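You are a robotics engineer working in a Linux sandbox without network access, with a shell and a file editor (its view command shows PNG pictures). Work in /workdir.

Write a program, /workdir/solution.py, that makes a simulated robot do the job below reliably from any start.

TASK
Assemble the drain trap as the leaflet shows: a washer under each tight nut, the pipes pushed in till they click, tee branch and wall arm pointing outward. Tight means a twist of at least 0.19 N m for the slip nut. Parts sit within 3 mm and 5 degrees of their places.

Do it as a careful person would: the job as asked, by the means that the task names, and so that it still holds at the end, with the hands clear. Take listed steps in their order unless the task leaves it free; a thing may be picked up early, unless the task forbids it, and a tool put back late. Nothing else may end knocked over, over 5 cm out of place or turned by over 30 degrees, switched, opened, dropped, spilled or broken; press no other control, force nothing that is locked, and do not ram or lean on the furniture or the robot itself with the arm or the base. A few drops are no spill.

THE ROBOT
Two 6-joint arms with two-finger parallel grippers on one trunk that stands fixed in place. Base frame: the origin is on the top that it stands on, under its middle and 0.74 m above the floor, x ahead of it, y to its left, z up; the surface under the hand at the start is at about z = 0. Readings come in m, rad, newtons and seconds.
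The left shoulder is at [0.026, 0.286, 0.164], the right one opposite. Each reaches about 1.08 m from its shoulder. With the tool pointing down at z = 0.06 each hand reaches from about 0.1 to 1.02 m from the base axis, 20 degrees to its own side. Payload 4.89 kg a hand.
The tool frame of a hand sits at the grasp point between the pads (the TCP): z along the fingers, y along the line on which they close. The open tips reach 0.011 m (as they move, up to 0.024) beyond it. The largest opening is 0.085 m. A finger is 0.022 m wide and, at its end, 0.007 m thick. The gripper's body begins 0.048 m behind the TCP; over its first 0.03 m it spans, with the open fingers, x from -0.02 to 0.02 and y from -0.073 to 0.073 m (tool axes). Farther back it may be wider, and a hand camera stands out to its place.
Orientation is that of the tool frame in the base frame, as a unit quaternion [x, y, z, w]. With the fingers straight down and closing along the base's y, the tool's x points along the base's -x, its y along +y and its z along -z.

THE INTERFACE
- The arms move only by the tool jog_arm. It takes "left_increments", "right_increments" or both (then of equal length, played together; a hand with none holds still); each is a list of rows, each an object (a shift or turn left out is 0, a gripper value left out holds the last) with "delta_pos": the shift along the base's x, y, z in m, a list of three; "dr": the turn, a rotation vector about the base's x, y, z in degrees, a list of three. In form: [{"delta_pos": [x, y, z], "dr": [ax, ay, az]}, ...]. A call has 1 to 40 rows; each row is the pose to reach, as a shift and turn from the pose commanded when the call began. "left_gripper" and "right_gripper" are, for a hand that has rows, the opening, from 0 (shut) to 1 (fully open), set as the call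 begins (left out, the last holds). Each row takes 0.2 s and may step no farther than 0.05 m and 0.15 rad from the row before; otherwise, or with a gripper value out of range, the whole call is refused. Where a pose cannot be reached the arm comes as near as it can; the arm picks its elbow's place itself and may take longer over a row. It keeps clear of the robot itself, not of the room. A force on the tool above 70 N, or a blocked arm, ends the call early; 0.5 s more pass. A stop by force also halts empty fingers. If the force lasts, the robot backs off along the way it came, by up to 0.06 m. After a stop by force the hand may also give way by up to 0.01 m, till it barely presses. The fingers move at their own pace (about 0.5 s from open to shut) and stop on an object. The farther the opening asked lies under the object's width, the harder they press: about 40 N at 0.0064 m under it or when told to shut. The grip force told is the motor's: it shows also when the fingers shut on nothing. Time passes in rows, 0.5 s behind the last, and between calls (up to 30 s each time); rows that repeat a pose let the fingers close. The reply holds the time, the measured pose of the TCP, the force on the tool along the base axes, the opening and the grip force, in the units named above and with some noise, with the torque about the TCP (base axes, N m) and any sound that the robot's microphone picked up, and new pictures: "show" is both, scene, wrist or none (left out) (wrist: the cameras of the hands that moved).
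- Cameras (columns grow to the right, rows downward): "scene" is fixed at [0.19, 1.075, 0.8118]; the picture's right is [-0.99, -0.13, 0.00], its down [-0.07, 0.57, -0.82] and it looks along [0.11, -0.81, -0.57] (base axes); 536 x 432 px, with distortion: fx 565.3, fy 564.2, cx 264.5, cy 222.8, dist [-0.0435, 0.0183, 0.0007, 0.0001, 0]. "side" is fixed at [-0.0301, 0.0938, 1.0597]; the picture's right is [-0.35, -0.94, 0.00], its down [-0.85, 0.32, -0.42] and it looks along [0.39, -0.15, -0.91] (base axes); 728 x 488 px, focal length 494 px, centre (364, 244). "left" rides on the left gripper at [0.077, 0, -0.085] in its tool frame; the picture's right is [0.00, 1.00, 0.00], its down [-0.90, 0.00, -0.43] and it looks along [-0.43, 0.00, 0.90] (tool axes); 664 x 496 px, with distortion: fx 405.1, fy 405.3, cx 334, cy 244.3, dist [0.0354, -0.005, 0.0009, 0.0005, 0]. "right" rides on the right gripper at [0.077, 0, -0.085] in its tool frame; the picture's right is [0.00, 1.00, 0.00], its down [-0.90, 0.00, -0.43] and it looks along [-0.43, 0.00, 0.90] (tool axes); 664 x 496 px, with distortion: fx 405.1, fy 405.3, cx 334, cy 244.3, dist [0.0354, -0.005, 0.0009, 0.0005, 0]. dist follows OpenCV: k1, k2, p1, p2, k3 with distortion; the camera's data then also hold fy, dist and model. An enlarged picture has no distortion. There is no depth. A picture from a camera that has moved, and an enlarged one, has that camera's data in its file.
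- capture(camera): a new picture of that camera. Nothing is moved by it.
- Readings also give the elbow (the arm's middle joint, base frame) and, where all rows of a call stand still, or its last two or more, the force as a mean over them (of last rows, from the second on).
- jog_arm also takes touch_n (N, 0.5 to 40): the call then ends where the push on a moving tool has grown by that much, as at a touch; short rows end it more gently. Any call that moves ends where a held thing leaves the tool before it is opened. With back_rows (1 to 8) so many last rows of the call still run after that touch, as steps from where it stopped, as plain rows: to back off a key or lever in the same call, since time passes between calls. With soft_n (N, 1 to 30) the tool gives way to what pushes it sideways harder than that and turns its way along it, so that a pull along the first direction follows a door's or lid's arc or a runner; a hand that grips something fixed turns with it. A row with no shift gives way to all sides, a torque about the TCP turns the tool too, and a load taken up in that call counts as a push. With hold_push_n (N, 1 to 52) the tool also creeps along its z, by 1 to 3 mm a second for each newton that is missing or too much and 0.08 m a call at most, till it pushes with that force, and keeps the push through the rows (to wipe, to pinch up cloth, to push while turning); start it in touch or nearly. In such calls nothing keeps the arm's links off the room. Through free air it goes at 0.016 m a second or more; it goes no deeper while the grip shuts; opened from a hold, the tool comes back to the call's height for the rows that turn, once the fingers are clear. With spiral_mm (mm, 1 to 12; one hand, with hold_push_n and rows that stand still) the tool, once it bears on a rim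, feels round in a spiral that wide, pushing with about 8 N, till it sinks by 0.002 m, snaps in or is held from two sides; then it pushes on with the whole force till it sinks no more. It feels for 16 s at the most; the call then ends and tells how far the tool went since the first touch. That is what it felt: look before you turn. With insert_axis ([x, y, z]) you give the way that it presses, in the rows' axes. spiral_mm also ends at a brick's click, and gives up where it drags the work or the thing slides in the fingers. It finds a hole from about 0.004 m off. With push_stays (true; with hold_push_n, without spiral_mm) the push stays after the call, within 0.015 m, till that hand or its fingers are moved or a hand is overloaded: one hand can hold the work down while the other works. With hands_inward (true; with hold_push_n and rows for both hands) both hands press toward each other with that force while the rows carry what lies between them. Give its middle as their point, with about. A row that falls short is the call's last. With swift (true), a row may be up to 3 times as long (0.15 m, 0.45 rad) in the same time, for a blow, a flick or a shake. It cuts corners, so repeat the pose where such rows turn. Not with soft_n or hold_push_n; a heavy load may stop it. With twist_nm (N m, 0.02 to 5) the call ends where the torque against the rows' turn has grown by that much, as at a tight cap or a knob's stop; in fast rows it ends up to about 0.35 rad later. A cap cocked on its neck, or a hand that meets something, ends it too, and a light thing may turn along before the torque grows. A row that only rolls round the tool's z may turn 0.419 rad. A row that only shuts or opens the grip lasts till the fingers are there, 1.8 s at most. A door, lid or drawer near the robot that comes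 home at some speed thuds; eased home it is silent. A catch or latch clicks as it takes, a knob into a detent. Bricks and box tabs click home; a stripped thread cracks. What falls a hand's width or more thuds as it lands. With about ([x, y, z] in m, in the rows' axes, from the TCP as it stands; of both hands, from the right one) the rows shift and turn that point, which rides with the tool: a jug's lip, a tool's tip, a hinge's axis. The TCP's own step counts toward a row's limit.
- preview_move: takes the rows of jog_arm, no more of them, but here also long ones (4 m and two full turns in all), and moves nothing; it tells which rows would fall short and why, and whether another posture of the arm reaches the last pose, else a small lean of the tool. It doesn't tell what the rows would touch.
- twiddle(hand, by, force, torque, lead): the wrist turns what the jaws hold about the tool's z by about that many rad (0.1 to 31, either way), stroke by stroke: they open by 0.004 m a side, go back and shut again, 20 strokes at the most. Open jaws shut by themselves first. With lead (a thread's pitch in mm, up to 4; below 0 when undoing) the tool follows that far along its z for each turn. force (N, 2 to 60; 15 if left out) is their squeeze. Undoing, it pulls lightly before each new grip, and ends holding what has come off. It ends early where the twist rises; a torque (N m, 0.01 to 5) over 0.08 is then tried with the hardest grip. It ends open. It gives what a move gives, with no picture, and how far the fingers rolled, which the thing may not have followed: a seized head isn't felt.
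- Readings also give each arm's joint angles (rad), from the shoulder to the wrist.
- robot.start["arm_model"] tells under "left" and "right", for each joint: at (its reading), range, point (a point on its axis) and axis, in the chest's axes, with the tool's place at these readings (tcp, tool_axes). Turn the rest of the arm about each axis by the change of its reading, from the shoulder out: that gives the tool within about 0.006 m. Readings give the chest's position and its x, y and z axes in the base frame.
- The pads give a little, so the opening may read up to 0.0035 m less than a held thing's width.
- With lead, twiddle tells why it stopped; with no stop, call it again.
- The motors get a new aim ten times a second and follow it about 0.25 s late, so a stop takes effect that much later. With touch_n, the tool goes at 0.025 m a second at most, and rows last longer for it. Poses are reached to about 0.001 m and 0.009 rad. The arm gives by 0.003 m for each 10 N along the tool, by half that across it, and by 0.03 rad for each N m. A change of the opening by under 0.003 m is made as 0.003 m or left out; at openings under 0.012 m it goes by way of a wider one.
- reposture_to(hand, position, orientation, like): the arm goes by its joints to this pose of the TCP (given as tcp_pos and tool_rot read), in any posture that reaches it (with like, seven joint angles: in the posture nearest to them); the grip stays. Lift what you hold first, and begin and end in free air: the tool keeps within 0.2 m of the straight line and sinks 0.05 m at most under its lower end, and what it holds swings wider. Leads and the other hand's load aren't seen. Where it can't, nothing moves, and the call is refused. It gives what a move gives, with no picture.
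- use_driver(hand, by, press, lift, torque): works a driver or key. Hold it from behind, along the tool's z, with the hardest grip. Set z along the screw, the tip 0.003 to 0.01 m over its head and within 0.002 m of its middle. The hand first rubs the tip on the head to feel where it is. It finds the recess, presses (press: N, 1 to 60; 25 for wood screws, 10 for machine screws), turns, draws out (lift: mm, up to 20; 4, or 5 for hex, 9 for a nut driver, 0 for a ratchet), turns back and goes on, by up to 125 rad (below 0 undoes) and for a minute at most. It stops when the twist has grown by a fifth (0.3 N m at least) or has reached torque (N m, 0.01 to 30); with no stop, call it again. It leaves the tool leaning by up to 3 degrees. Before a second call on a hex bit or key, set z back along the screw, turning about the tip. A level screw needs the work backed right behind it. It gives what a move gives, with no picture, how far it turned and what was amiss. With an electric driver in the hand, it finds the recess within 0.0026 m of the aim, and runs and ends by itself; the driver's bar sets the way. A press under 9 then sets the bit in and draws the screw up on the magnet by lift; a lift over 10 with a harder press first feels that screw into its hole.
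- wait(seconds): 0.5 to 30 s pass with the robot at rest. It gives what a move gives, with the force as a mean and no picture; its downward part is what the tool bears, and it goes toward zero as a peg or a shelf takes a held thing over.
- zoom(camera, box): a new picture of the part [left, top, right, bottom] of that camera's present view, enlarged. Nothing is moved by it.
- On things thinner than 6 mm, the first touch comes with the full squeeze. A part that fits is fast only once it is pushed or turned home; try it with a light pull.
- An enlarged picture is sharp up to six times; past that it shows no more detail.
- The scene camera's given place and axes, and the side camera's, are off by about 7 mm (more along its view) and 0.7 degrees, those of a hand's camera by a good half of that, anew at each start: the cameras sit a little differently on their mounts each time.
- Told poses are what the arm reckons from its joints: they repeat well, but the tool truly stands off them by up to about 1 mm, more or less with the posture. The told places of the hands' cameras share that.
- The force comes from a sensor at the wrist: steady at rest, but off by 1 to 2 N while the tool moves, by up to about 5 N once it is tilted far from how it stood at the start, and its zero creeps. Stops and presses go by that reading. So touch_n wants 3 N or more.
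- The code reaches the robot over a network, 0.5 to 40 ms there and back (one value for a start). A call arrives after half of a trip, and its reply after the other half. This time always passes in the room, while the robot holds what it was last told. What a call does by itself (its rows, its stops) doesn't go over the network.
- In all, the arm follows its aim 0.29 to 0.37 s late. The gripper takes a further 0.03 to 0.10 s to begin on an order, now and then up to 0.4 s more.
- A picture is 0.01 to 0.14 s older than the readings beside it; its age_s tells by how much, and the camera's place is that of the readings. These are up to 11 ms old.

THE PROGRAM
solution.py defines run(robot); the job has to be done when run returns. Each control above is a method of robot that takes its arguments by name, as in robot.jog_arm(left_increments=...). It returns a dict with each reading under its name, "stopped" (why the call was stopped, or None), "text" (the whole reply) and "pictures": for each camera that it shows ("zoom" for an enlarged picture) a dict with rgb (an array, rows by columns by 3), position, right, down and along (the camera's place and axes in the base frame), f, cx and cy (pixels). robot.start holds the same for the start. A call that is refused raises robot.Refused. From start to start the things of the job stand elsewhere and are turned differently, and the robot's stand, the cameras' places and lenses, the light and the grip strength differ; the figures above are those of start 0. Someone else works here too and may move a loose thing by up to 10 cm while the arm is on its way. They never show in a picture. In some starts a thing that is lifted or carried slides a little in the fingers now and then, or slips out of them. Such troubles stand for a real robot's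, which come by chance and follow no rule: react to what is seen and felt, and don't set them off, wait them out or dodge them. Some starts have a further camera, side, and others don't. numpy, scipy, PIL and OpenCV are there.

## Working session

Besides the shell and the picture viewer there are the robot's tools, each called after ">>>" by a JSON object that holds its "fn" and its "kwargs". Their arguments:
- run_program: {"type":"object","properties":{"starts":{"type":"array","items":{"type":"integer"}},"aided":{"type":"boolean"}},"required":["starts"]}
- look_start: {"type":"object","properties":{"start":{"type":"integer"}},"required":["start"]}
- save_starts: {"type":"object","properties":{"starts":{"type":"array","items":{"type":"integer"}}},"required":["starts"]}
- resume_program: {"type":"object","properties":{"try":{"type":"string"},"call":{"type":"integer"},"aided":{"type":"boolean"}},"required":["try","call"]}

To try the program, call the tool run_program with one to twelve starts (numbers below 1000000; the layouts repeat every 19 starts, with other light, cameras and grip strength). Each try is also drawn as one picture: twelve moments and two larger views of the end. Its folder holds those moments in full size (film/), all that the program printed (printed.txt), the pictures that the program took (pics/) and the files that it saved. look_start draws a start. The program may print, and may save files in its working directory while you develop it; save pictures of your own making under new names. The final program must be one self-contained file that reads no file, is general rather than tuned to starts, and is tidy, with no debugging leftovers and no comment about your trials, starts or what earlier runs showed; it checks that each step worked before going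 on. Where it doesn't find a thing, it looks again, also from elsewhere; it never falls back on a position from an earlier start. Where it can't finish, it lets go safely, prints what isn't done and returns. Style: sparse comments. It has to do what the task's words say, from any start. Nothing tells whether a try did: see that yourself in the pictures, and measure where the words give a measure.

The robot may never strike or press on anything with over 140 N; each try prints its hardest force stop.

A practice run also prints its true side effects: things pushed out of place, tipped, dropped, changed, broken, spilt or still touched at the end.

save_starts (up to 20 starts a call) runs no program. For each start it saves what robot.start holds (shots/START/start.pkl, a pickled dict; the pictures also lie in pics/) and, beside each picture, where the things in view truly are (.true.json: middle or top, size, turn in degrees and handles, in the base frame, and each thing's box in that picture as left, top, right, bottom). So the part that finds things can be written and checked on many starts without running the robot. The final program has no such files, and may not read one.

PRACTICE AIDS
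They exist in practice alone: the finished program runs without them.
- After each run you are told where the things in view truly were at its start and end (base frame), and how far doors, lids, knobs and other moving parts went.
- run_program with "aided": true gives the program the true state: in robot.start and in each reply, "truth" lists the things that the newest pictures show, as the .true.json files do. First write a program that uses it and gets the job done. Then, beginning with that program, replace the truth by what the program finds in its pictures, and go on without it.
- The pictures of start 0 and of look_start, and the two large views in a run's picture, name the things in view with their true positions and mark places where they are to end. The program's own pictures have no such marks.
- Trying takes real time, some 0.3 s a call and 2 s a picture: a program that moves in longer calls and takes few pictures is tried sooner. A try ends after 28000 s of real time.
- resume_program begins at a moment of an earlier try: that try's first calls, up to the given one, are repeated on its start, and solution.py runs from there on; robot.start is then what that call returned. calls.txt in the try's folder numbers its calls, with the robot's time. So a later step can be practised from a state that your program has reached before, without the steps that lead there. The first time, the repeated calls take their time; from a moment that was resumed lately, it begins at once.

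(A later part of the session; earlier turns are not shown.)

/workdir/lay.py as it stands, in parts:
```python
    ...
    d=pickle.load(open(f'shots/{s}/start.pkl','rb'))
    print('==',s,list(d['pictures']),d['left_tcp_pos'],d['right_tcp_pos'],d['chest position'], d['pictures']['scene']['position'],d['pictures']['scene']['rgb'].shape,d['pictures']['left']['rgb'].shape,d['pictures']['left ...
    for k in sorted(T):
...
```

```bash
cd /workdir; cat > mont.py <<'E'
import sys,cv2,numpy as np
def mont(files,out,cols=3,w=640):
    ims=[]
    for f in files:
        im=cv2.imread(f) if isinstance(f,str) else f
        h=int(w*0.75)
        s=min(w/im.shape[1],h/im.shape[0])
        im=cv2.resize(im,None,fx=s,fy=s,interpolation=cv2.INTER_AREA if s<1 else cv2.INTER_CUBIC)
        c=np.zeros((h,w,3),np.uint8); c[:min(h,im.shape[0]),:min(w,im.shape[1])]=im[:h,:w]
        if isinstance(f,str): cv2.putText(c,f[-34:],(4,14),0,0.45,(0,255,255),1)
        ims.append(c)
    while len(ims)%cols: ims.append(np.zeros_like(ims[0]))
    cv2.imwrite(out,np.vstack([np.hstack(ims[i:i+cols]) for i in range(0,len(ims),cols)]))
if __name__=='__main__':
    mont(sys.argv[4:],sys.argv[1],int(sys.argv[2]),int(sys.argv[3]))
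E
python3 mont.py m1.png 3 620 shots/{1,2,3,4,5,6,7,8,9}/pics/000_scene.png;  python3 mont.py m2.png 3 620 shots/{1,2,3,4,5,6,7,8,9}/pics/000_side.png
```

```text
(no output)
```

View /workdir/m1.png

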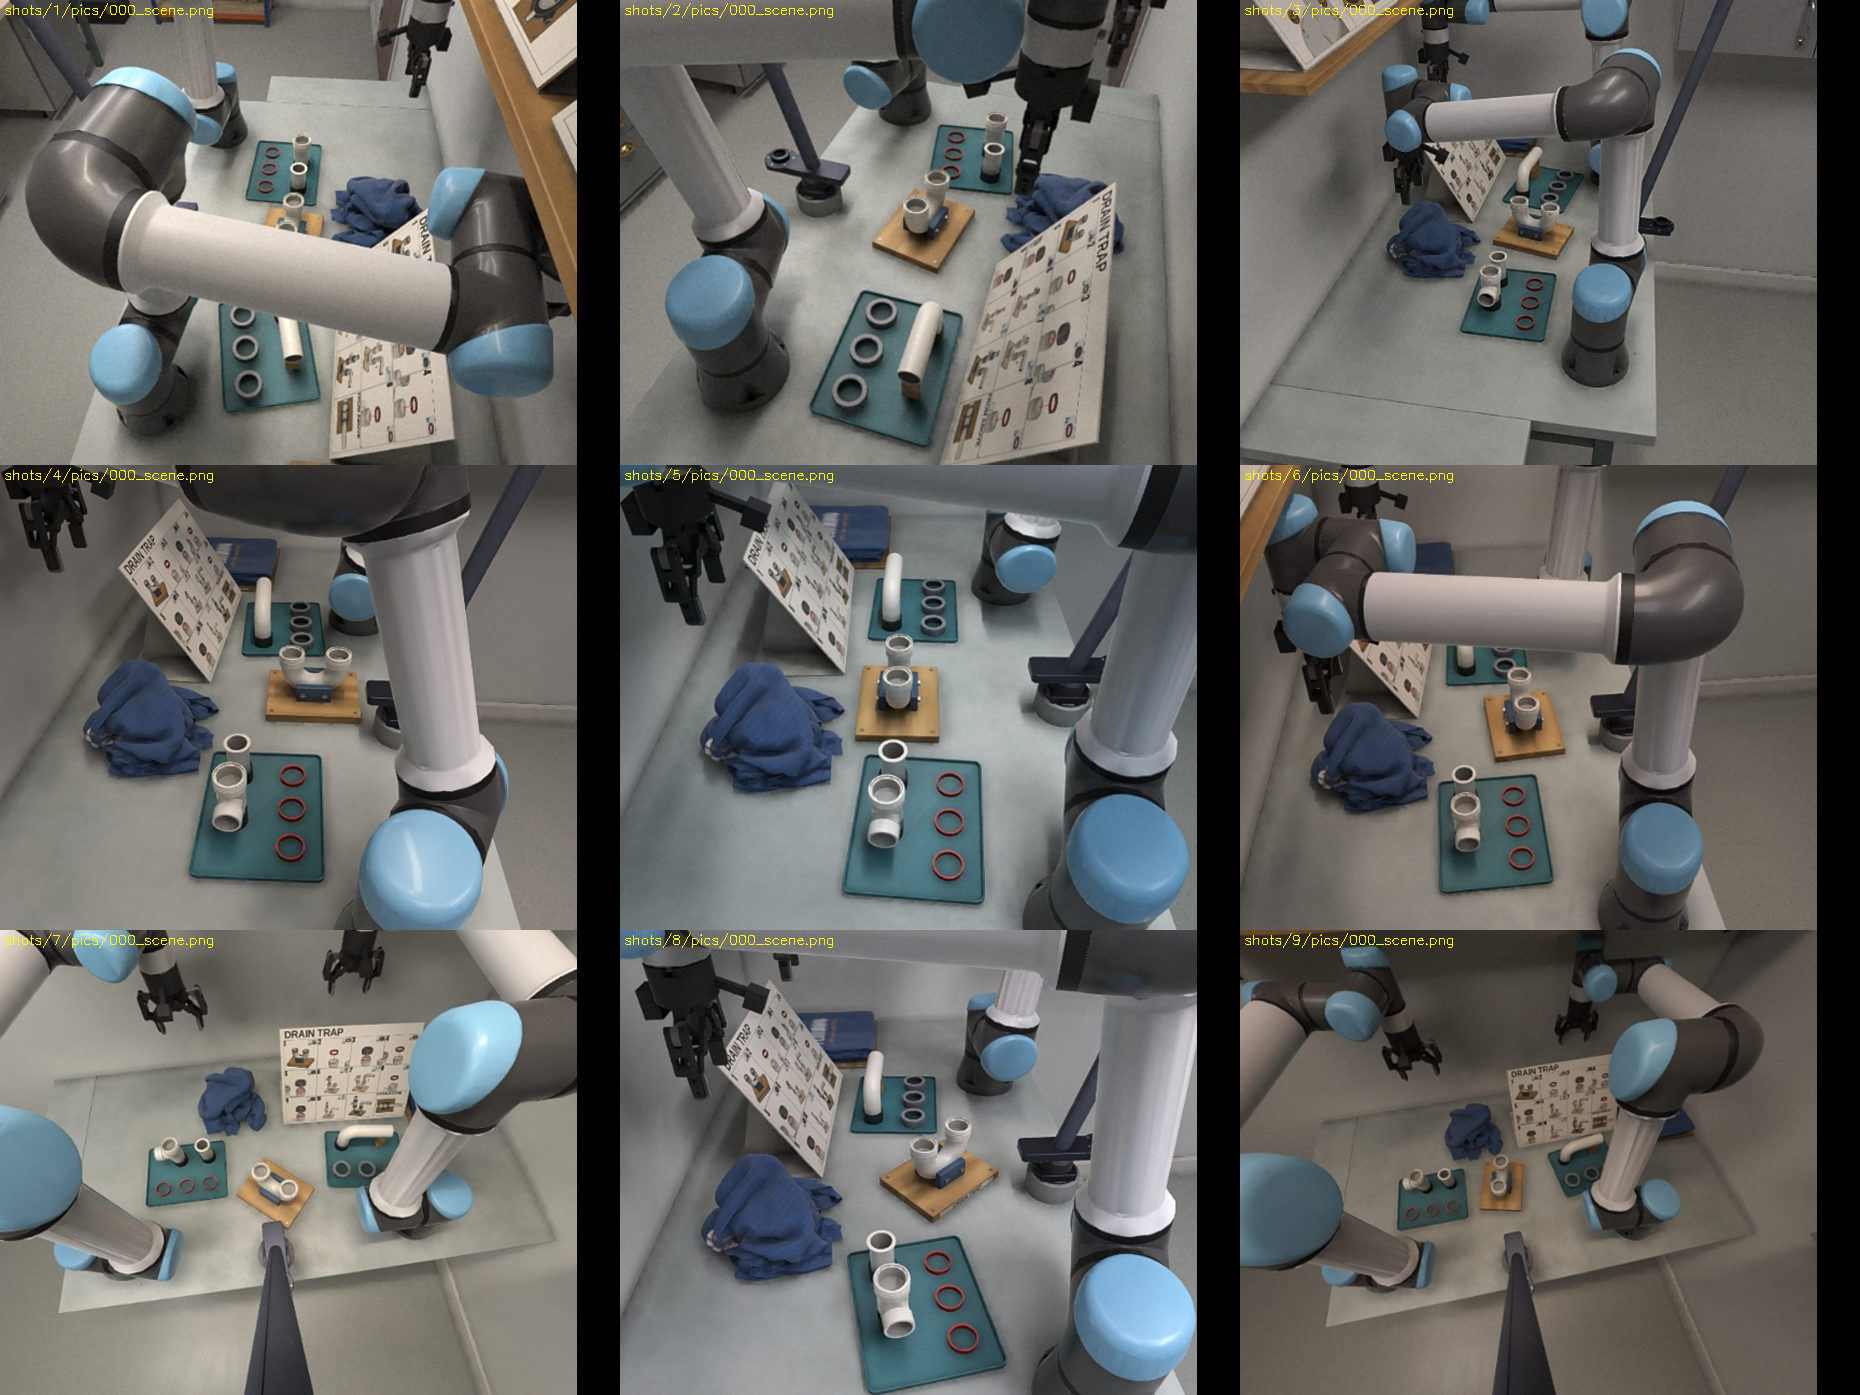

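View /workdir/m2.png

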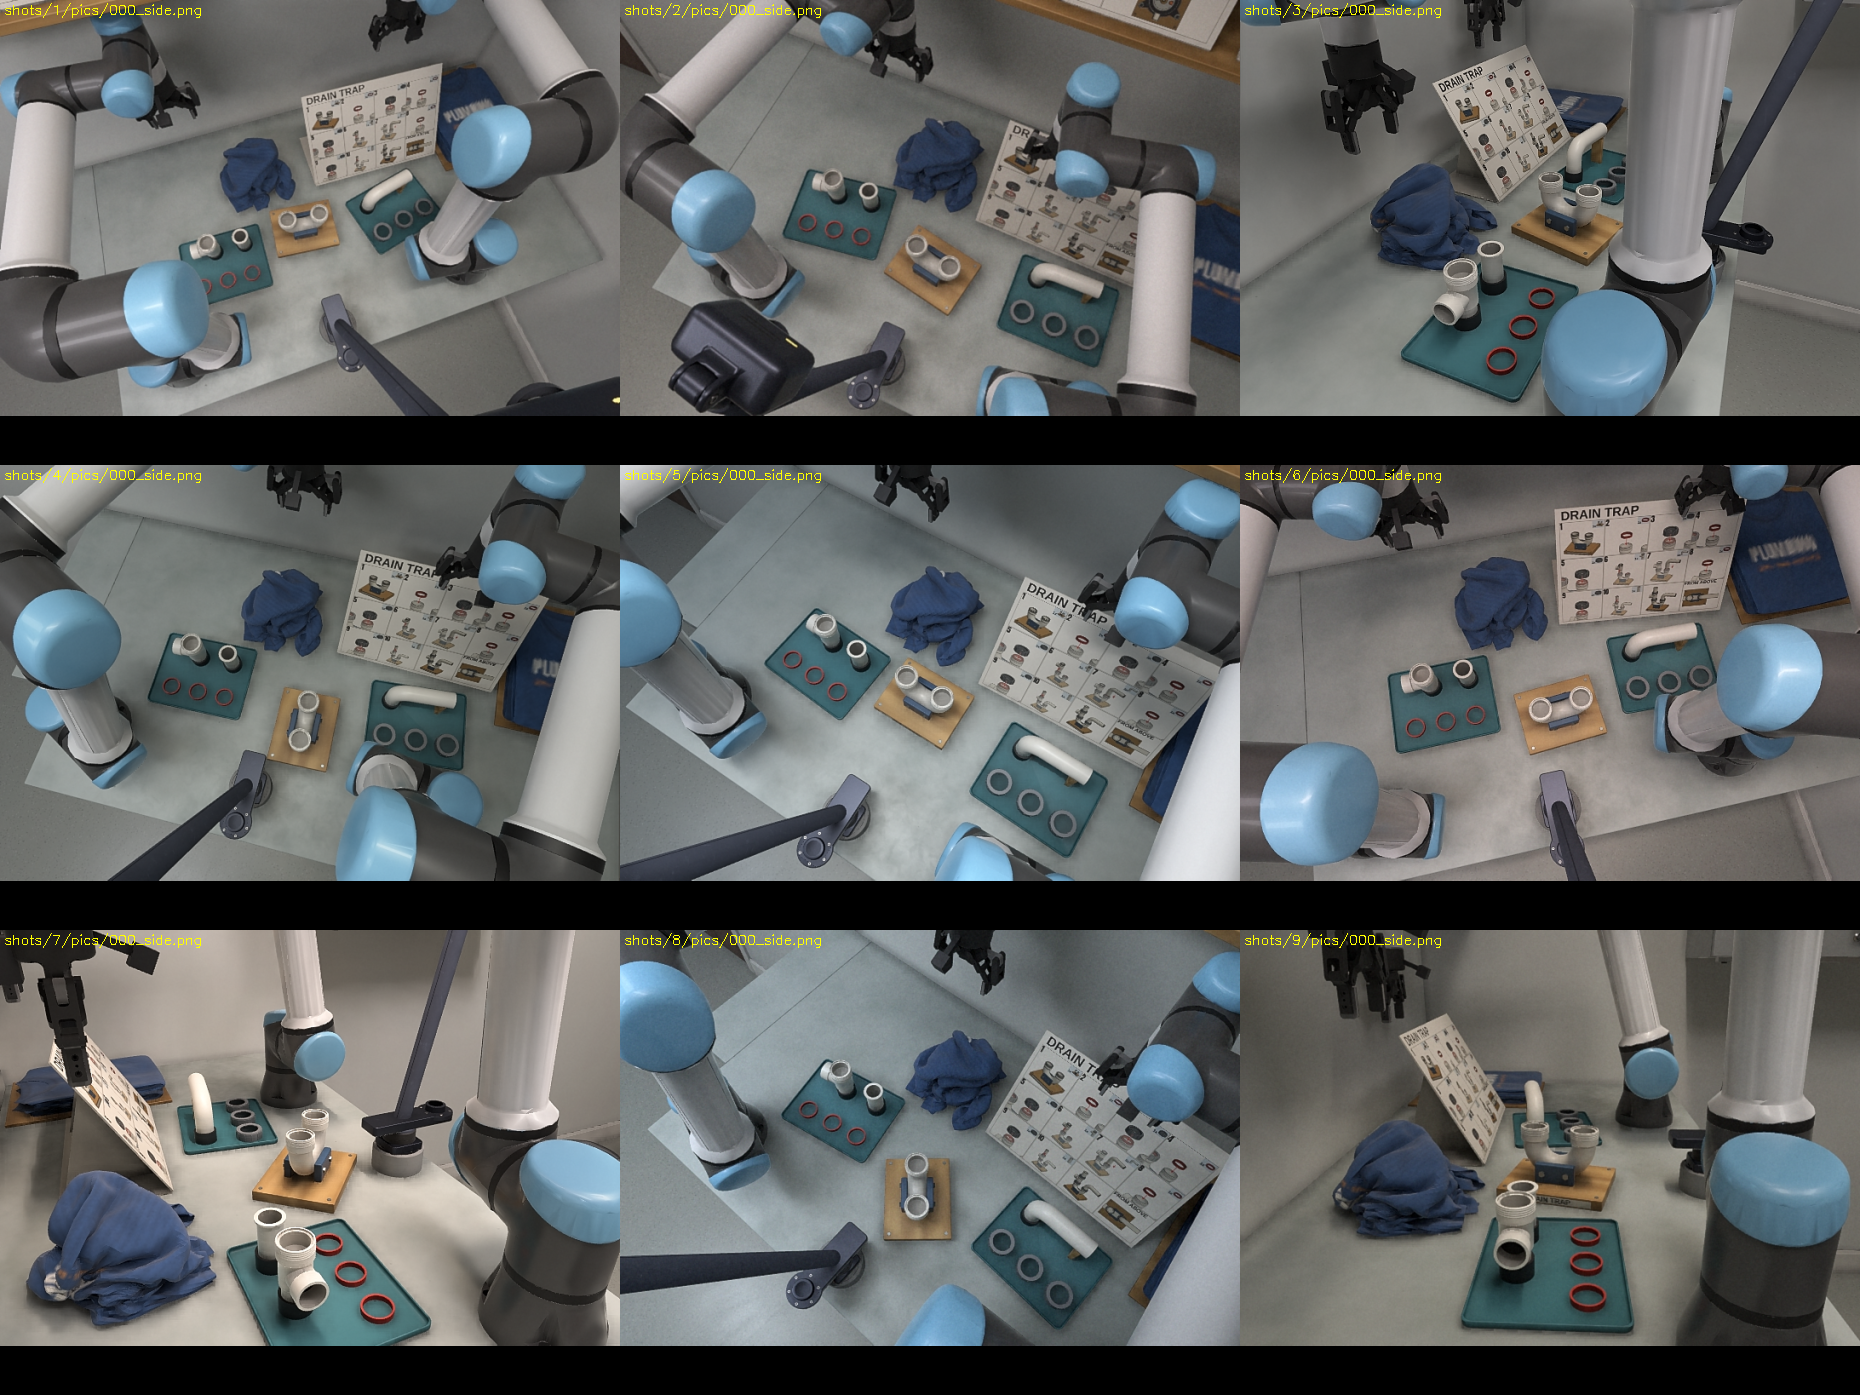

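```bash
cd /workdir; cat > base.py <<'E'
import numpy as np, cv2
from scipy.spatial.transform import Rotation as Rot
DOWN = np.diag([-1.0, 1.0, -1.0])
def rz(d): return Rot.from_euler('z', d, degrees=True).as_matrix()
def ry(d): return Rot.from_euler('y', d, degrees=True).as_matrix()
def rx(d): return Rot.from_euler('x', d, degrees=True).as_matrix()
class Bot:
    def __init__(s, robot):
        s.r = robot; s.last = robot.start
        s.P = {h: np.array(s.last[h+'_tcp_pos']) for h in ('left','right')}
        s.R = {h: Rot.from_quat(s.last[h+'_tool_rot']).as_matrix() for h in ('left','right')}
    def sync(s, h):
        s.P[h] = np.array(s.last[h+'_tcp_pos']); s.R[h] = Rot.from_quat(s.last[h+'_tool_rot']).as_matrix()
    def go(s, h, p=None, R=None, step=0.04, rstep=0.13, grip=None, hold=0, **kw):
        p = s.P[h] if p is None else np.array(p, float); R = s.R[h] if R is None else R
        d = p - s.P[h]; rv = Rot.from_matrix(R @ s.R[h].T).as_rotvec()
        n = int(max(1, np.ceil(np.linalg.norm(d)/step), np.ceil(np.linalg.norm(rv)/rstep)))
        rows = [dict(delta_pos=list(map(float,d*(i+1)/n)), dr=list(map(float,np.degrees(rv*(i+1)/n)))) for i in range(n)]
        rows += [rows[-1]]*hold
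        a = {h+'_increments': rows}
        if grip is not None: a[h+'_gripper'] = float(min(1,max(0,grip/0.085)))
        s.last = s.r.jog_arm(**a, **kw)
        if s.last['stopped']:
            print('stopped', s.last['stopped']); s.sync(h)
        else:
            s.P[h] = p; s.R[h] = R
        return s.last
    def rep(s, h, tag=''):
        l = s.last
        print(tag, 't', l['clock'], 'p', l[h+'_tcp_pos'], 'q', l[h+'_tool_rot'], 'F', l[h+'_wrist_force'], 'T', l[h+'_torque'], 'w', l[h+'_grip_width'], 'gf', l[h+'_gripper_force'], 'J', l[h+'_joint angles'], {k:v for k,v in l.items() if 'sound' in k})
E
cat > e1.py <<'E'
def run(robot):
    b = Bot(robot)
    r = b.go('right', [0.36, -0.30, 0.30], ry(-25) @ DOWN, show='wrist')
    print(r['text']); print(r.keys())
    for box in ([0,0,332,248],[332,0,664,248],[0,248,332,496],[332,248,664,496],[166,124,498,372]):
        z = robot.zoom(camera='right', box=box)
    print(z['text']); print({k:(v if k!='rgb' else v.shape) for k,v in z['pictures']['zoom'].items()})
    b.go('right', [0.36, -0.30, 0.34], DOWN)
    b.go('right', [0.36, -0.30, 0.30], ry(20) @ DOWN, show='wrist')
    b.go('left', [0.36, 0.26, 0.30], ry(20) @ DOWN, show='wrist')
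    b.go('left', [0.32, 0.0, 0.30], ry(20) @ DOWN, show='wrist')
    b.rep('left')
E
cat base.py e1.py > solution.py
```

```text
(no output)
```

>>> {"fn": "run_program", "kwargs": {"starts": [0], "aided": true}}

```text
start 0: the program ran to its end; ended at 9 s after 10 calls; force stops 0; side effects: none; picture: runs/002_start0/film.png
truly, at the start (base frame, m): clamped trap bend middle [0.221, -0.011, 0.059], turned -31.0 degrees; slip washer middle [0.251, 0.341, 0.009], turned -92.0 degrees; slip washer middle [0.248, 0.269, 0.009], turned -92.0 degrees; slip washer middle [0.245, 0.197, 0.009], turned -92.0 degrees; slip nut middle [0.228, -0.259, 0.014], turned -78.0 degrees; slip nut middle [0.245, -0.337, 0.014], turned -78.0 degrees; baffle tee middle [0.343, 0.299, 0.059], turned -92.0 degrees; wall arm middle [0.334, -0.306, 0.059], turned -78.0 degrees; slip nut middle [0.261, -0.414, 0.014], turned -78.0 degrees; tailpiece middle [0.338, 0.195, 0.047], turned -92.0 degrees; blue work t-shirt middle [0.527, 0.099, 0.04], its own corners (two of the hem, then the upper outer ends) [[0.41, 0.109, 0.002], [0.538, 0.117, 0.002], [0.426, -0.005, 0.002], [0.454, 0.169, 0.001]], the middle of its top edge [0.661, 0.075, 0.005], 13% lying open; drain trap leaflet middle [0.525, -0.3, 0.133], turned -90.0 degrees; slip washer tray middle [0.296, 0.267, 0.015], turned -92.0 degrees; folded work t-shirt middle [0.529, -0.671, 0.037], turned -89.0 degrees; folded work t-shirt middle [0.546, -0.666, 0.017], turned -91.0 degrees; shirt board middle [0.535, -0.667, 0.004], turned -90.0 degrees
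truly, at the end (base frame, m): clamped trap bend middle [0.221, -0.011, 0.059], turned -31.0 degrees; slip washer middle [0.251, 0.341, 0.009], turned -92.0 degrees; slip washer middle [0.248, 0.269, 0.009], turned -92.0 degrees; slip washer middle [0.245, 0.197, 0.009], turned -92.0 degrees; slip nut middle [0.228, -0.259, 0.014], turned -78.0 degrees; slip nut middle [0.245, -0.337, 0.014], turned -78.0 degrees; baffle tee middle [0.343, 0.299, 0.059], turned -92.0 degrees; wall arm middle [0.334, -0.306, 0.059], turned -78.0 degrees; slip nut middle [0.261, -0.414, 0.014], turned -78.0 degrees; tailpiece middle [0.338, 0.195, 0.047], turned -92.0 degrees; drain trap leaflet middle [0.525, -0.3, 0.133], turned -90.0 degrees; slip nut tray middle [0.288, -0.328, 0.038], turned -78.0 degrees; blue work t-shirt middle [0.527, 0.099, 0.04], its own corners (two of the hem, then the upper outer ends) [[0.41, 0.109, 0.002], [0.538, 0.117, 0.002], [0.426, -0.005, 0.002], [0.454, 0.169, 0.001]], the middle of its top edge [0.661, 0.075, 0.005], 13% lying open; slip washer tray middle [0.296, 0.267, 0.015], turned -92.0 degrees
clock: 2.1
left_tcp_pos: [0.5373, 0.1605, 0.3207]
left_tool_rot: [0.0, 1.0, -0.001, 0.0]
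left_wrist_force: [0.1, 0.1, 0.1]
left_torque: [-0.01, 0.01, 0.0]
left_grip_width: 0.0851
left_gripper_force: 0.0
left_joint angles: [0.248, 0.082, 0.0, 1.552, 1.634, 1.569, 0.248]
left_elbow: [0.0922, 0.4051, 0.5881]
right_tcp_pos: [0.3596, -0.3008, 0.2999]
right_tool_rot: [0.001, 0.976, 0.0, 0.217]
right_wrist_force: [1.5, 0.0, -0.5]
right_torque: [0.04, 0.14, 0.0]
right_grip_width: 0.0851
right_gripper_force: 0.0
right_joint angles: [-0.075, -0.766, 0.0, 2.32, 1.99, 1.539, -0.066]
right_elbow: [-0.233, -0.391, 0.4701]
right joints allow a turn about the tool's z of: [2.967, -2.967]
chest position: [0.0, 0.0001, 0.1641]
chest axes: [[1.0, -0.0001, 0.0], [0.0001, 1.0, 0.0], [0.0, 0.0, 1.0]]
dict_keys(['stopped', 'text', 'clock', 'left_tcp_pos', 'left_tool_rot', 'left_wrist_force', 'left_torque', 'left_grip_width', 'left_gripper_force', 'left_joint angles', 'left_elbow', 'right_tcp_pos', 'right_tool_rot', 'right_wrist_force', 'right_torque', 'right_grip_width', 'right_gripper_force', 'right_joint angles', 'right_elbow', "right joints allow a turn about the tool's z of", 'chest position', 'chest axes', 'truth', 'pictures'])
2.01 times; it has an f, cx and cy of its own
{'position': array([ 0.2547, -0.3002,  0.3439]), 'right': array([0.002 , 1.    , 0.0013]), 'down': array([ 0.6368, -0.0024,  0.771 ]), 'along': array([ 7.710e-01, -7.000e-04, -6.368e-01]), 'f': 814.8, 'cx': 336.0, 'cy': 241.7, 'age_s': 0.038, 'rgb': (498, 664, 3)}
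 t 9.0 p [0.3196, -0.0003, 0.2992] q [0.001, 0.985, 0.002, -0.174] F [0.5, 0.7, 0.0] T [-0.11, 0.08, 0.02] w 0.0851 gf 0.1 J [0.639, 0.093, 0.0, 1.56, 1.368, 1.368, 0.607] {}
```

```bash
cd /workdir; ls -R runs/002_start0 | head -70; cat runs/002_start0/calls.txt | cut -c1-200
```

```text
runs/002_start0:
calls.txt
film
film.png
pics
printed.txt
solution.py

runs/002_start0/film:
00_0s.png
01_0s.png
02_0s.png
03_5s.png
04_5s.png
05_5s.png
06_5s.png
07_5s.png
08_5s.png
09_9s.png
10_9s.png
11_9s.png

runs/002_start0/pics:
000_left.json
000_left.png
000_right.json
000_right.png
000_scene.json
000_scene.png
000_side.json
000_side.png
001_right.json
001_right.png
002_zoom.json
002_zoom.png
003_zoom.json
003_zoom.png
004_zoom.json
004_zoom.png
005_zoom.json
005_zoom.png
006_zoom.json
006_zoom.png
008_right.json
008_right.png
010_left.json
010_left.png
011_left.json
011_left.png
1 2.1 s jog_arm
2 2.2 s zoom
3 2.2 s zoom
4 2.2 s zoom
5 2.2 s zoom
6 2.2 s zoom
7 3.7 s jog_arm
8 5.0 s jog_arm
9 6.9 s jog_arm
10 9.0 s jog_arm
```

```bash
cd /workdir; P=runs/002_start0/pics; python3 mont.py m1.png 2 900 $P/001_right.png $P/008_right.png $P/010_left.png $P/011_left.png; python3 -c "
import cv2,numpy as np
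P='$P'
a=[cv2.imread(f'{P}/00{i}_zoom.png') for i in (2,3,4,5)]
im=np.vstack([np.hstack(a[:2]),np.hstack(a[2:])])
cv2.imwrite('m2.png',cv2.resize(im[::-1,::-1],None,fx=1.3,fy=1.3,interpolation=cv2.INTER_CUBIC))"
```

```text
(no output)
```

View /workdir/m1.png

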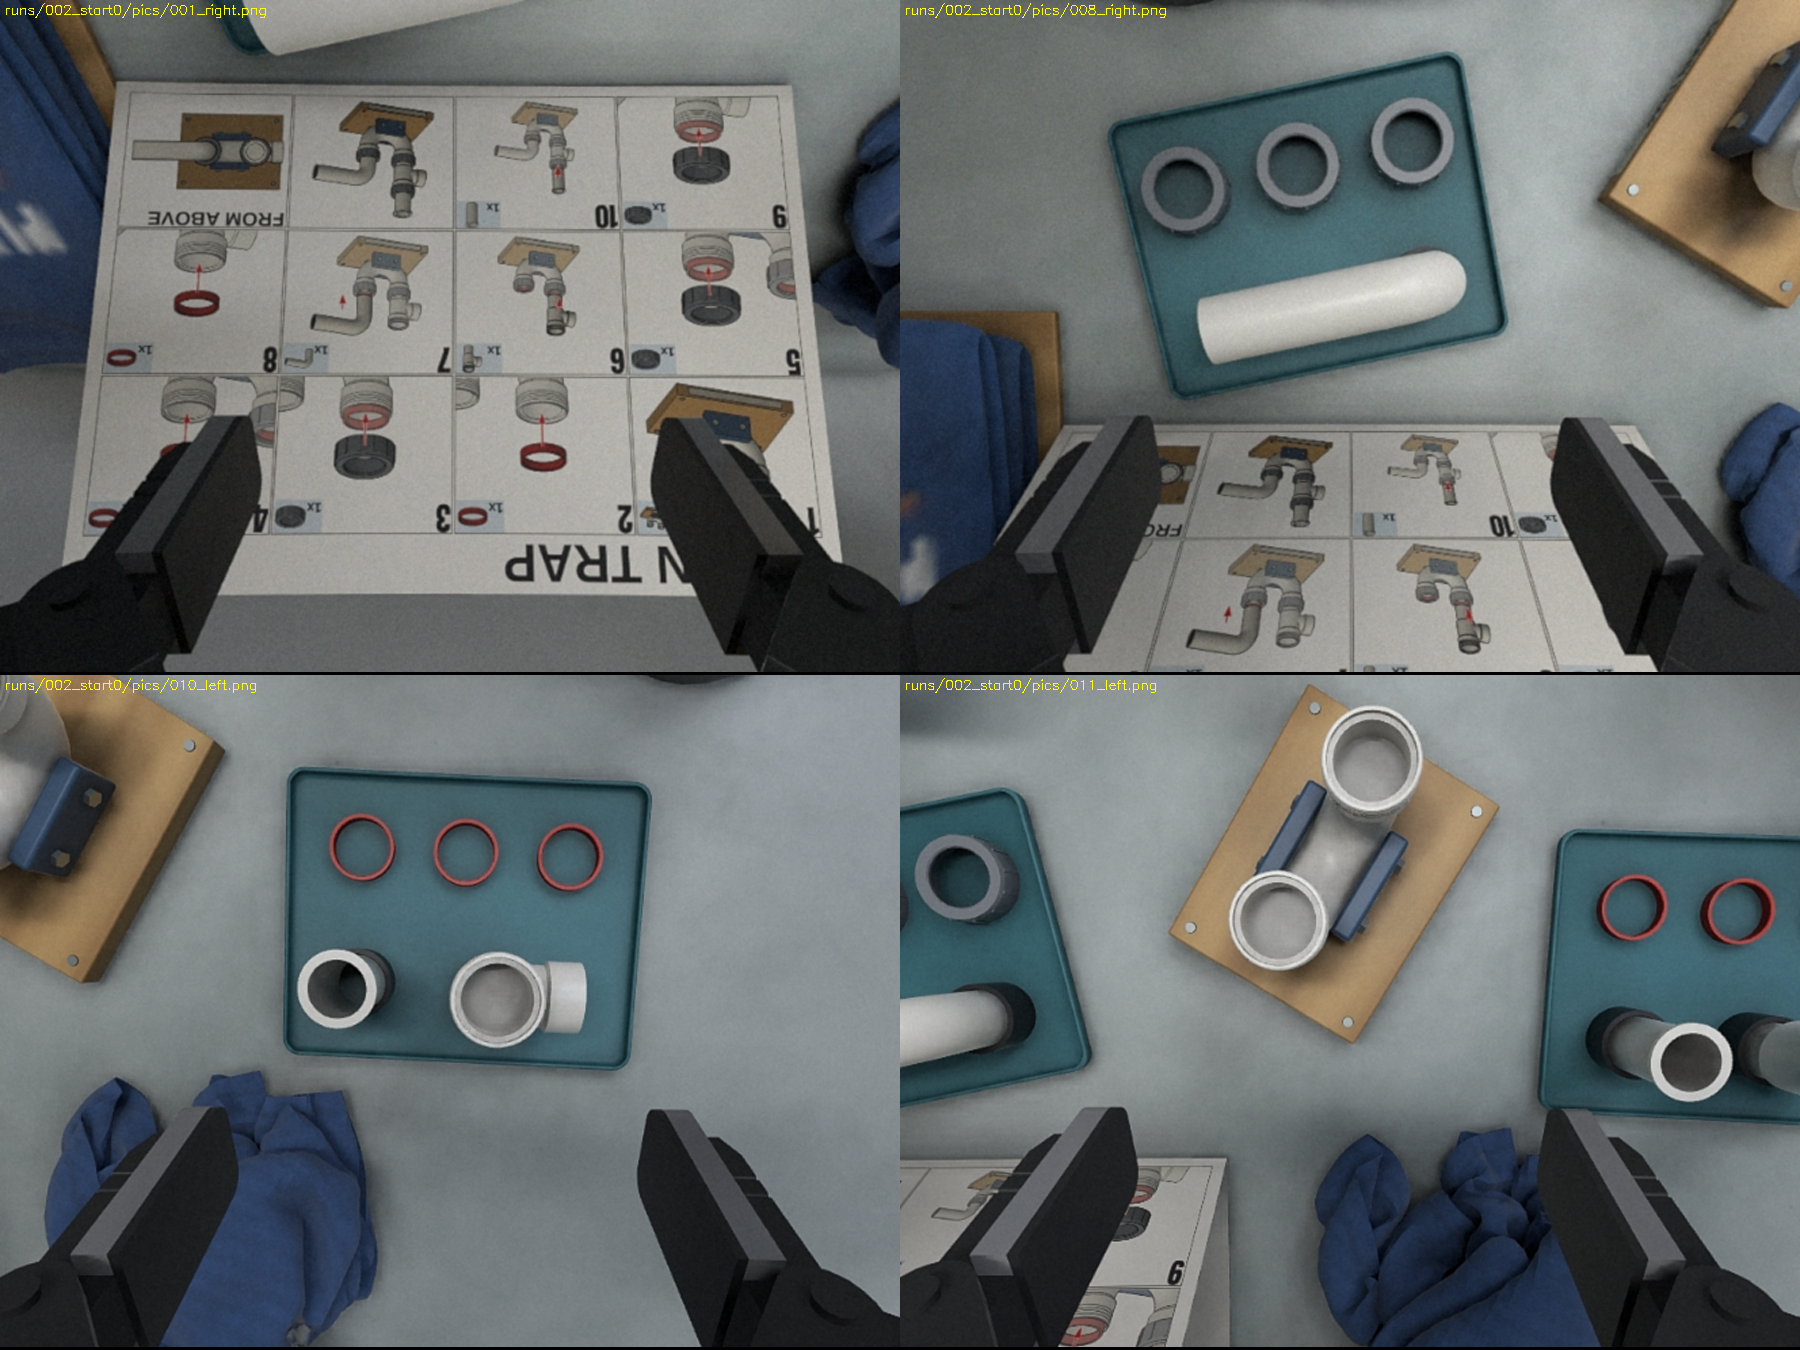

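View /workdir/m2.png

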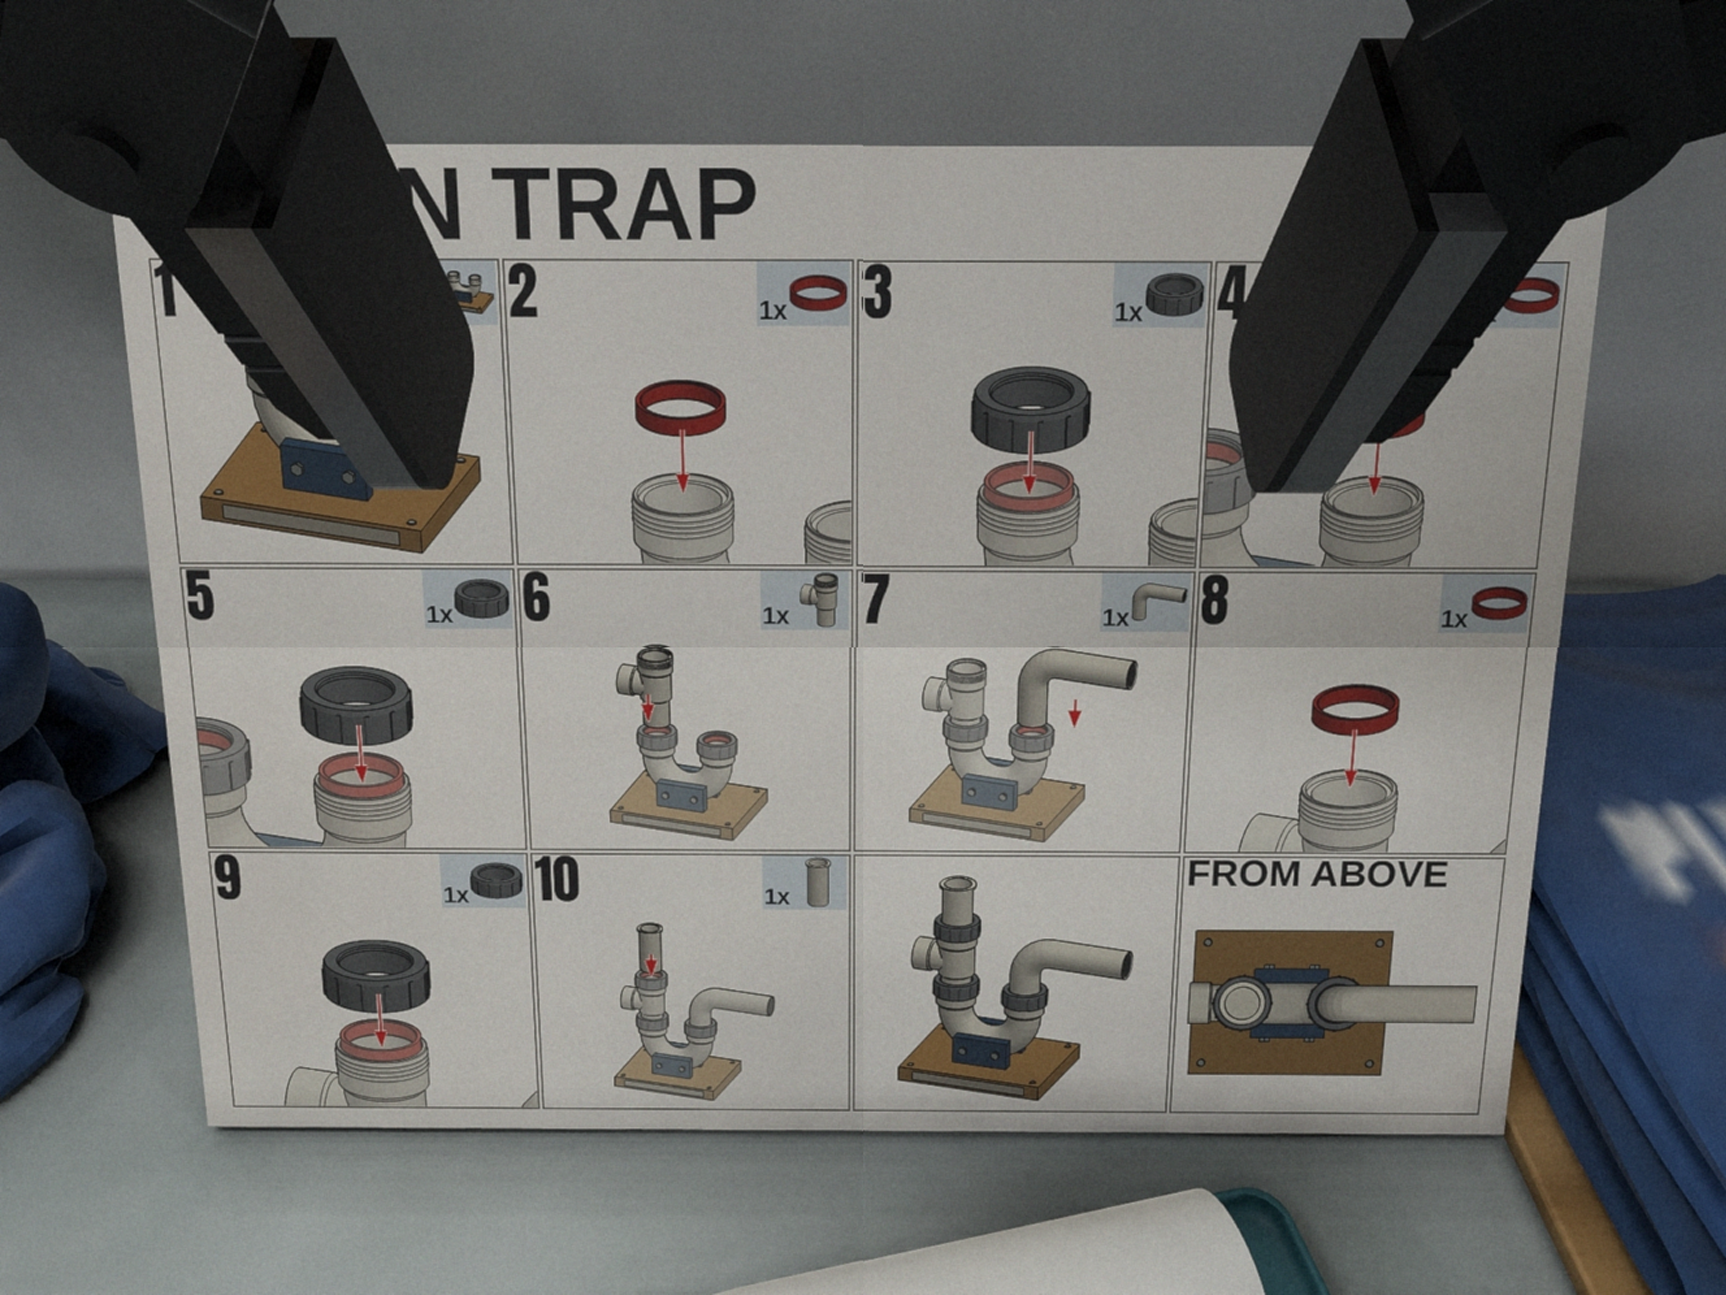

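View /workdir/runs/002_start0/film.png

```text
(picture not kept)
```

```bash
cd /workdir; cat >> base.py <<'E'
CAMP = np.array([0.077, 0, -0.085]); CAMZ = np.array([-0.43, 0, 0.903])
def viewpose(target, yaw, tilt, dist):
    R = rz(yaw) @ ry(tilt) @ DOWN
    c = np.array(target) - dist * (R @ CAMZ)
    return c - R @ CAMP, R
def proj(pic, X):
    d = np.atleast_2d(X) - pic['position']
    z = d @ pic['along']
    return np.stack([pic['cx'] + pic['f']*(d@pic['right'])/z, pic['cy'] + pic['f']*(d@pic['down'])/z], -1)
def zoom_at(robot, cam, pic, X, size):
    u, v = proj(pic, X)[0]; d = np.linalg.norm(np.array(X)-pic['position'])
    h = max(42, size/2/d*pic['f']); w = h*664/496
    H, W = pic['rgb'].shape[:2]
    h = min(h, H/2); w = min(w, W/2)
    u = np.clip(u, w, W-w); v = np.clip(v, h, H-h)
    return robot.zoom(camera=cam, box=[int(u-w), int(v-h), int(u+w), int(v+h)])['pictures']['zoom']
E
cat > e2.py <<'E'
def run(robot):
    b = Bot(robot)
    def shot(h, tgt, yaw, tilt, dist, zs):
        p, R = viewpose(tgt, yaw, tilt, dist)
        r = b.go(h, p, R, show='wrist', hold=1); b.rep(h, f'{yaw} {tilt}')
        for X, s in zs: zoom_at(robot, h, r['pictures'][h], X, s)
    T = np.array([0.221, -0.011, 0.118]); u = rz(-31)[:, 0]
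    A = T - 0.045*u; B = T + 0.045*u
    shot('left', T, 0, 25, 0.25, [(A, .07), (B, .07)])
    shot('left', T, -60, 25, 0.25, [(A, .07), (B, .07)])
    shot('left', T, -121, -35, 0.25, [(A, .08), (B, .08), (T-[0,0,.05], .2)])
    b.go('left', b.P['left']+[0,0,.1])
    tee = np.array([0.343, 0.286, 0.08]); tail = np.array([0.338, 0.195, 0.06]); W = np.array([0.248, 0.269, 0.009])
    shot('left', tee+[0,0,.03], 0, 25, 0.25, [(tee+[0,0,.03], .1), (tail+[0,0,.03], .07), (W, .06)])
    shot('left', tee, 0, -30, 0.28, [(tee-[0,0,.02], .13), (tail-[0,0,.01], .11)])
    shot('left', W, 0, -10, 0.25, [(W, .05)])
    b.go('left', [0.4, 0.3, 0.35], DOWN)
    N = np.array([0.245, -0.337, 0.014]); WA = np.array([0.334, -0.306, 0.07])
    b.go('right', [0.35, -0.3, 0.35], DOWN)
    shot('right', N, 0, 25, 0.3, [(N, .07), (WA, .16)])
    shot('right', WA, 12, -30, 0.3, [(WA-[0,0,.02], .16), (WA+[0,.05,-.02], .12)])
    shot('right', N, 12, -10, 0.27, [(N, .07)])
    r = b.go('right', [0.33, -0.30, 0.33], ry(-10) @ DOWN, show='wrist')
    for box in ([70,40,230,180],[200,40,360,180],[330,40,490,180],[450,40,610,180]):
        robot.zoom(camera='right', box=[box[0],box[1]+110,box[2],box[3]+110])
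E
cat base.py e2.py > solution.py
```

```text
(no output)
```

>>> {"fn": "run_program", "kwargs": {"starts": [0], "aided": true}}

```text
start 0: the program ran to its end; ended at 30 s after 35 calls; force stops 0; side effects: none; picture: runs/003_start0/film.png
truly, at the start (base frame, m): clamped trap bend middle [0.221, -0.011, 0.059], turned -31.0 degrees; slip washer middle [0.251, 0.341, 0.009], turned -92.0 degrees; slip washer middle [0.248, 0.269, 0.009], turned -92.0 degrees; slip washer middle [0.245, 0.197, 0.009], turned -92.0 degrees; slip nut middle [0.228, -0.259, 0.014], turned -78.0 degrees; slip nut middle [0.245, -0.337, 0.014], turned -78.0 degrees; baffle tee middle [0.343, 0.299, 0.059], turned -92.0 degrees; wall arm middle [0.334, -0.306, 0.059], turned -78.0 degrees; slip nut middle [0.261, -0.414, 0.014], turned -78.0 degrees; tailpiece middle [0.338, 0.195, 0.047], turned -92.0 degrees; blue work t-shirt middle [0.527, 0.099, 0.04], its own corners (two of the hem, then the upper outer ends) [[0.41, 0.109, 0.002], [0.538, 0.117, 0.002], [0.426, -0.005, 0.002], [0.454, 0.169, 0.001]], the middle of its top edge [0.661, 0.075, 0.005], 13% lying open; drain trap leaflet middle [0.525, -0.3, 0.133], turned -90.0 degrees; slip washer tray middle [0.296, 0.267, 0.015], turned -92.0 degrees; folded work t-shirt middle [0.529, -0.671, 0.037], turned -89.0 degrees; folded work t-shirt middle [0.546, -0.666, 0.017], turned -91.0 degrees; shirt board middle [0.535, -0.667, 0.004], turned -90.0 degrees
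truly, at the end (base frame, m): clamped trap bend middle [0.221, -0.011, 0.059], turned -31.0 degrees; slip washer middle [0.251, 0.341, 0.009], turned -92.0 degrees; slip washer middle [0.248, 0.269, 0.009], turned -92.0 degrees; slip washer middle [0.245, 0.197, 0.009], turned -92.0 degrees; slip nut middle [0.228, -0.259, 0.014], turned -78.0 degrees; slip nut middle [0.245, -0.337, 0.014], turned -78.0 degrees; baffle tee middle [0.343, 0.299, 0.059], turned -92.0 degrees; wall arm middle [0.334, -0.306, 0.059], turned -78.0 degrees; slip nut middle [0.261, -0.414, 0.014], turned -78.0 degrees; tailpiece middle [0.338, 0.195, 0.047], turned -92.0 degrees; drain trap leaflet middle [0.525, -0.3, 0.133], turned -90.0 degrees; slip nut tray middle [0.288, -0.328, 0.038], turned -78.0 degrees; disposer motor leaflet middle [0.629, 0.345, 0.813], turned -90.0 degrees; slip washer tray middle [0.296, 0.267, 0.015], turned -92.0 degrees; blue work t-shirt middle [0.527, 0.099, 0.04], its own corners (two of the hem, then the upper outer ends) [[0.41, 0.109, 0.002], [0.538, 0.117, 0.002], [0.426, -0.005, 0.002], [0.454, 0.169, 0.001]], the middle of its top edge [0.661, 0.075, 0.005], 13% lying open
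0 25 t 2.7 p [0.2523, -0.0112, 0.2585] q [0.002, 0.976, 0.0, -0.216] F [0.5, 0.8, 0.1] T [-0.11, 0.09, 0.03] w 0.0851 gf 0.0 J [0.712, 0.063, 0.0, 1.707, 1.429, 1.293, 0.661] {}
-60 25 t 5.5 p [0.2369, -0.0389, 0.2584] q [0.487, 0.846, 0.108, -0.189] F [0.4, -1.4, -0.6] T [0.18, 0.07, -0.01] w 0.0851 gf 0.0 J [0.948, 0.237, 0.0, 1.482, 1.281, 1.611, -0.089] {}
-121 -35 t 8.8 p [0.2756, 0.0791, 0.216] q [0.831, 0.468, -0.26, 0.151] F [-0.5, 2.3, 1.4] T [-0.2, -0.11, 0.07] w 0.0851 gf 0.2 J [0.279, -0.311, 0.0, 2.239, 1.754, 0.981, -1.892] {}
0 25 t 14.6 p [0.3749, 0.2856, 0.2507] q [-0.001, 0.976, 0.001, -0.218] F [0.1, 0.3, 0.6] T [-0.06, -0.02, 0.0] w 0.0851 gf 0.0 J [0.002, -0.136, 0.0, 1.894, 1.318, 1.571, 0.003] {}
0 -30 t 17.0 p [0.2254, 0.2857, 0.2045] q [0.0, 0.969, 0.001, 0.248] F [-0.1, 0.1, -0.3] T [-0.05, -0.04, -0.01] w 0.0851 gf 0.1 J [0.016, -1.337, 0.0, 2.634, 1.796, 1.581, 0.014] {}
0 -10 t 17.9 p [0.22, 0.2831, 0.1948] q [0.001, 0.975, 0.001, 0.221] F [0.0, 0.0, -0.2] T [-0.03, -0.04, 0.0] w 0.0851 gf 0.0 J [0.065, -1.288, 0.0, 2.634, 1.792, 1.602, 0.056] {}
0 25 t 24.2 p [0.2764, -0.3368, 0.2045] q [0.0, 0.976, -0.002, -0.216] F [-0.2, -0.5, 1.0] T [0.02, -0.08, -0.03] w 0.0851 gf 0.1 J [-0.162, -0.417, 0.0, 2.211, 1.365, 1.641, -0.145] {}
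12 -30 t 26.1 p [0.2296, -0.3354, 0.2049] q [-0.061, 0.996, 0.016, 0.07] F [0.8, 0.1, -0.5] T [0.01, 0.11, 0.01] w 0.0851 gf 0.1 J [-0.534, -1.192, 0.0, 2.47, 1.374, 1.466, -0.649] {}
12 -10 t 27.7 p [0.2112, -0.3523, 0.1632] q [-0.06, 0.993, -0.008, -0.103] F [0.5, 0.0, 0.1] T [-0.01, 0.07, 0.0] w 0.0851 gf 0.0 J [-0.321, -0.864, 0.0, 2.491, 1.44, 1.662, -0.433] {}
```

```bash
cd /workdir; P=runs/003_start0/pics; ls $P/*.png | xargs -n1 basename | tr '\n' ' '; F=($(ls $P/*.png | grep -v 000_)); python3 mont.py m1.png 3 660 ${F[@]:0:9};  python3 mont.py m2.png 3 660 ${F[@]:9:9}; python3 mont.py m3.png 3 660 ${F[@]:18:12}
```

```text
000_left.png 000_right.png 000_scene.png 000_side.png 001_left.png 002_zoom.png 003_zoom.png 004_left.png 006_zoom.png 007_zoom.png 008_left.png 009_zoom.png 010_zoom.png 011_zoom.png 013_left.png 015_zoom.png 016_zoom.png 017_zoom.png 018_left.png 019_zoom.png 020_zoom.png 021_left.png 022_zoom.png 026_right.png 027_zoom.png 028_zoom.png 029_right.png 031_zoom.png 032_zoom.png 033_right.png 034_zoom.png 035_right.png 036_zoom.png 037_zoom.png 038_zoom.png 039_zoom.png 
```

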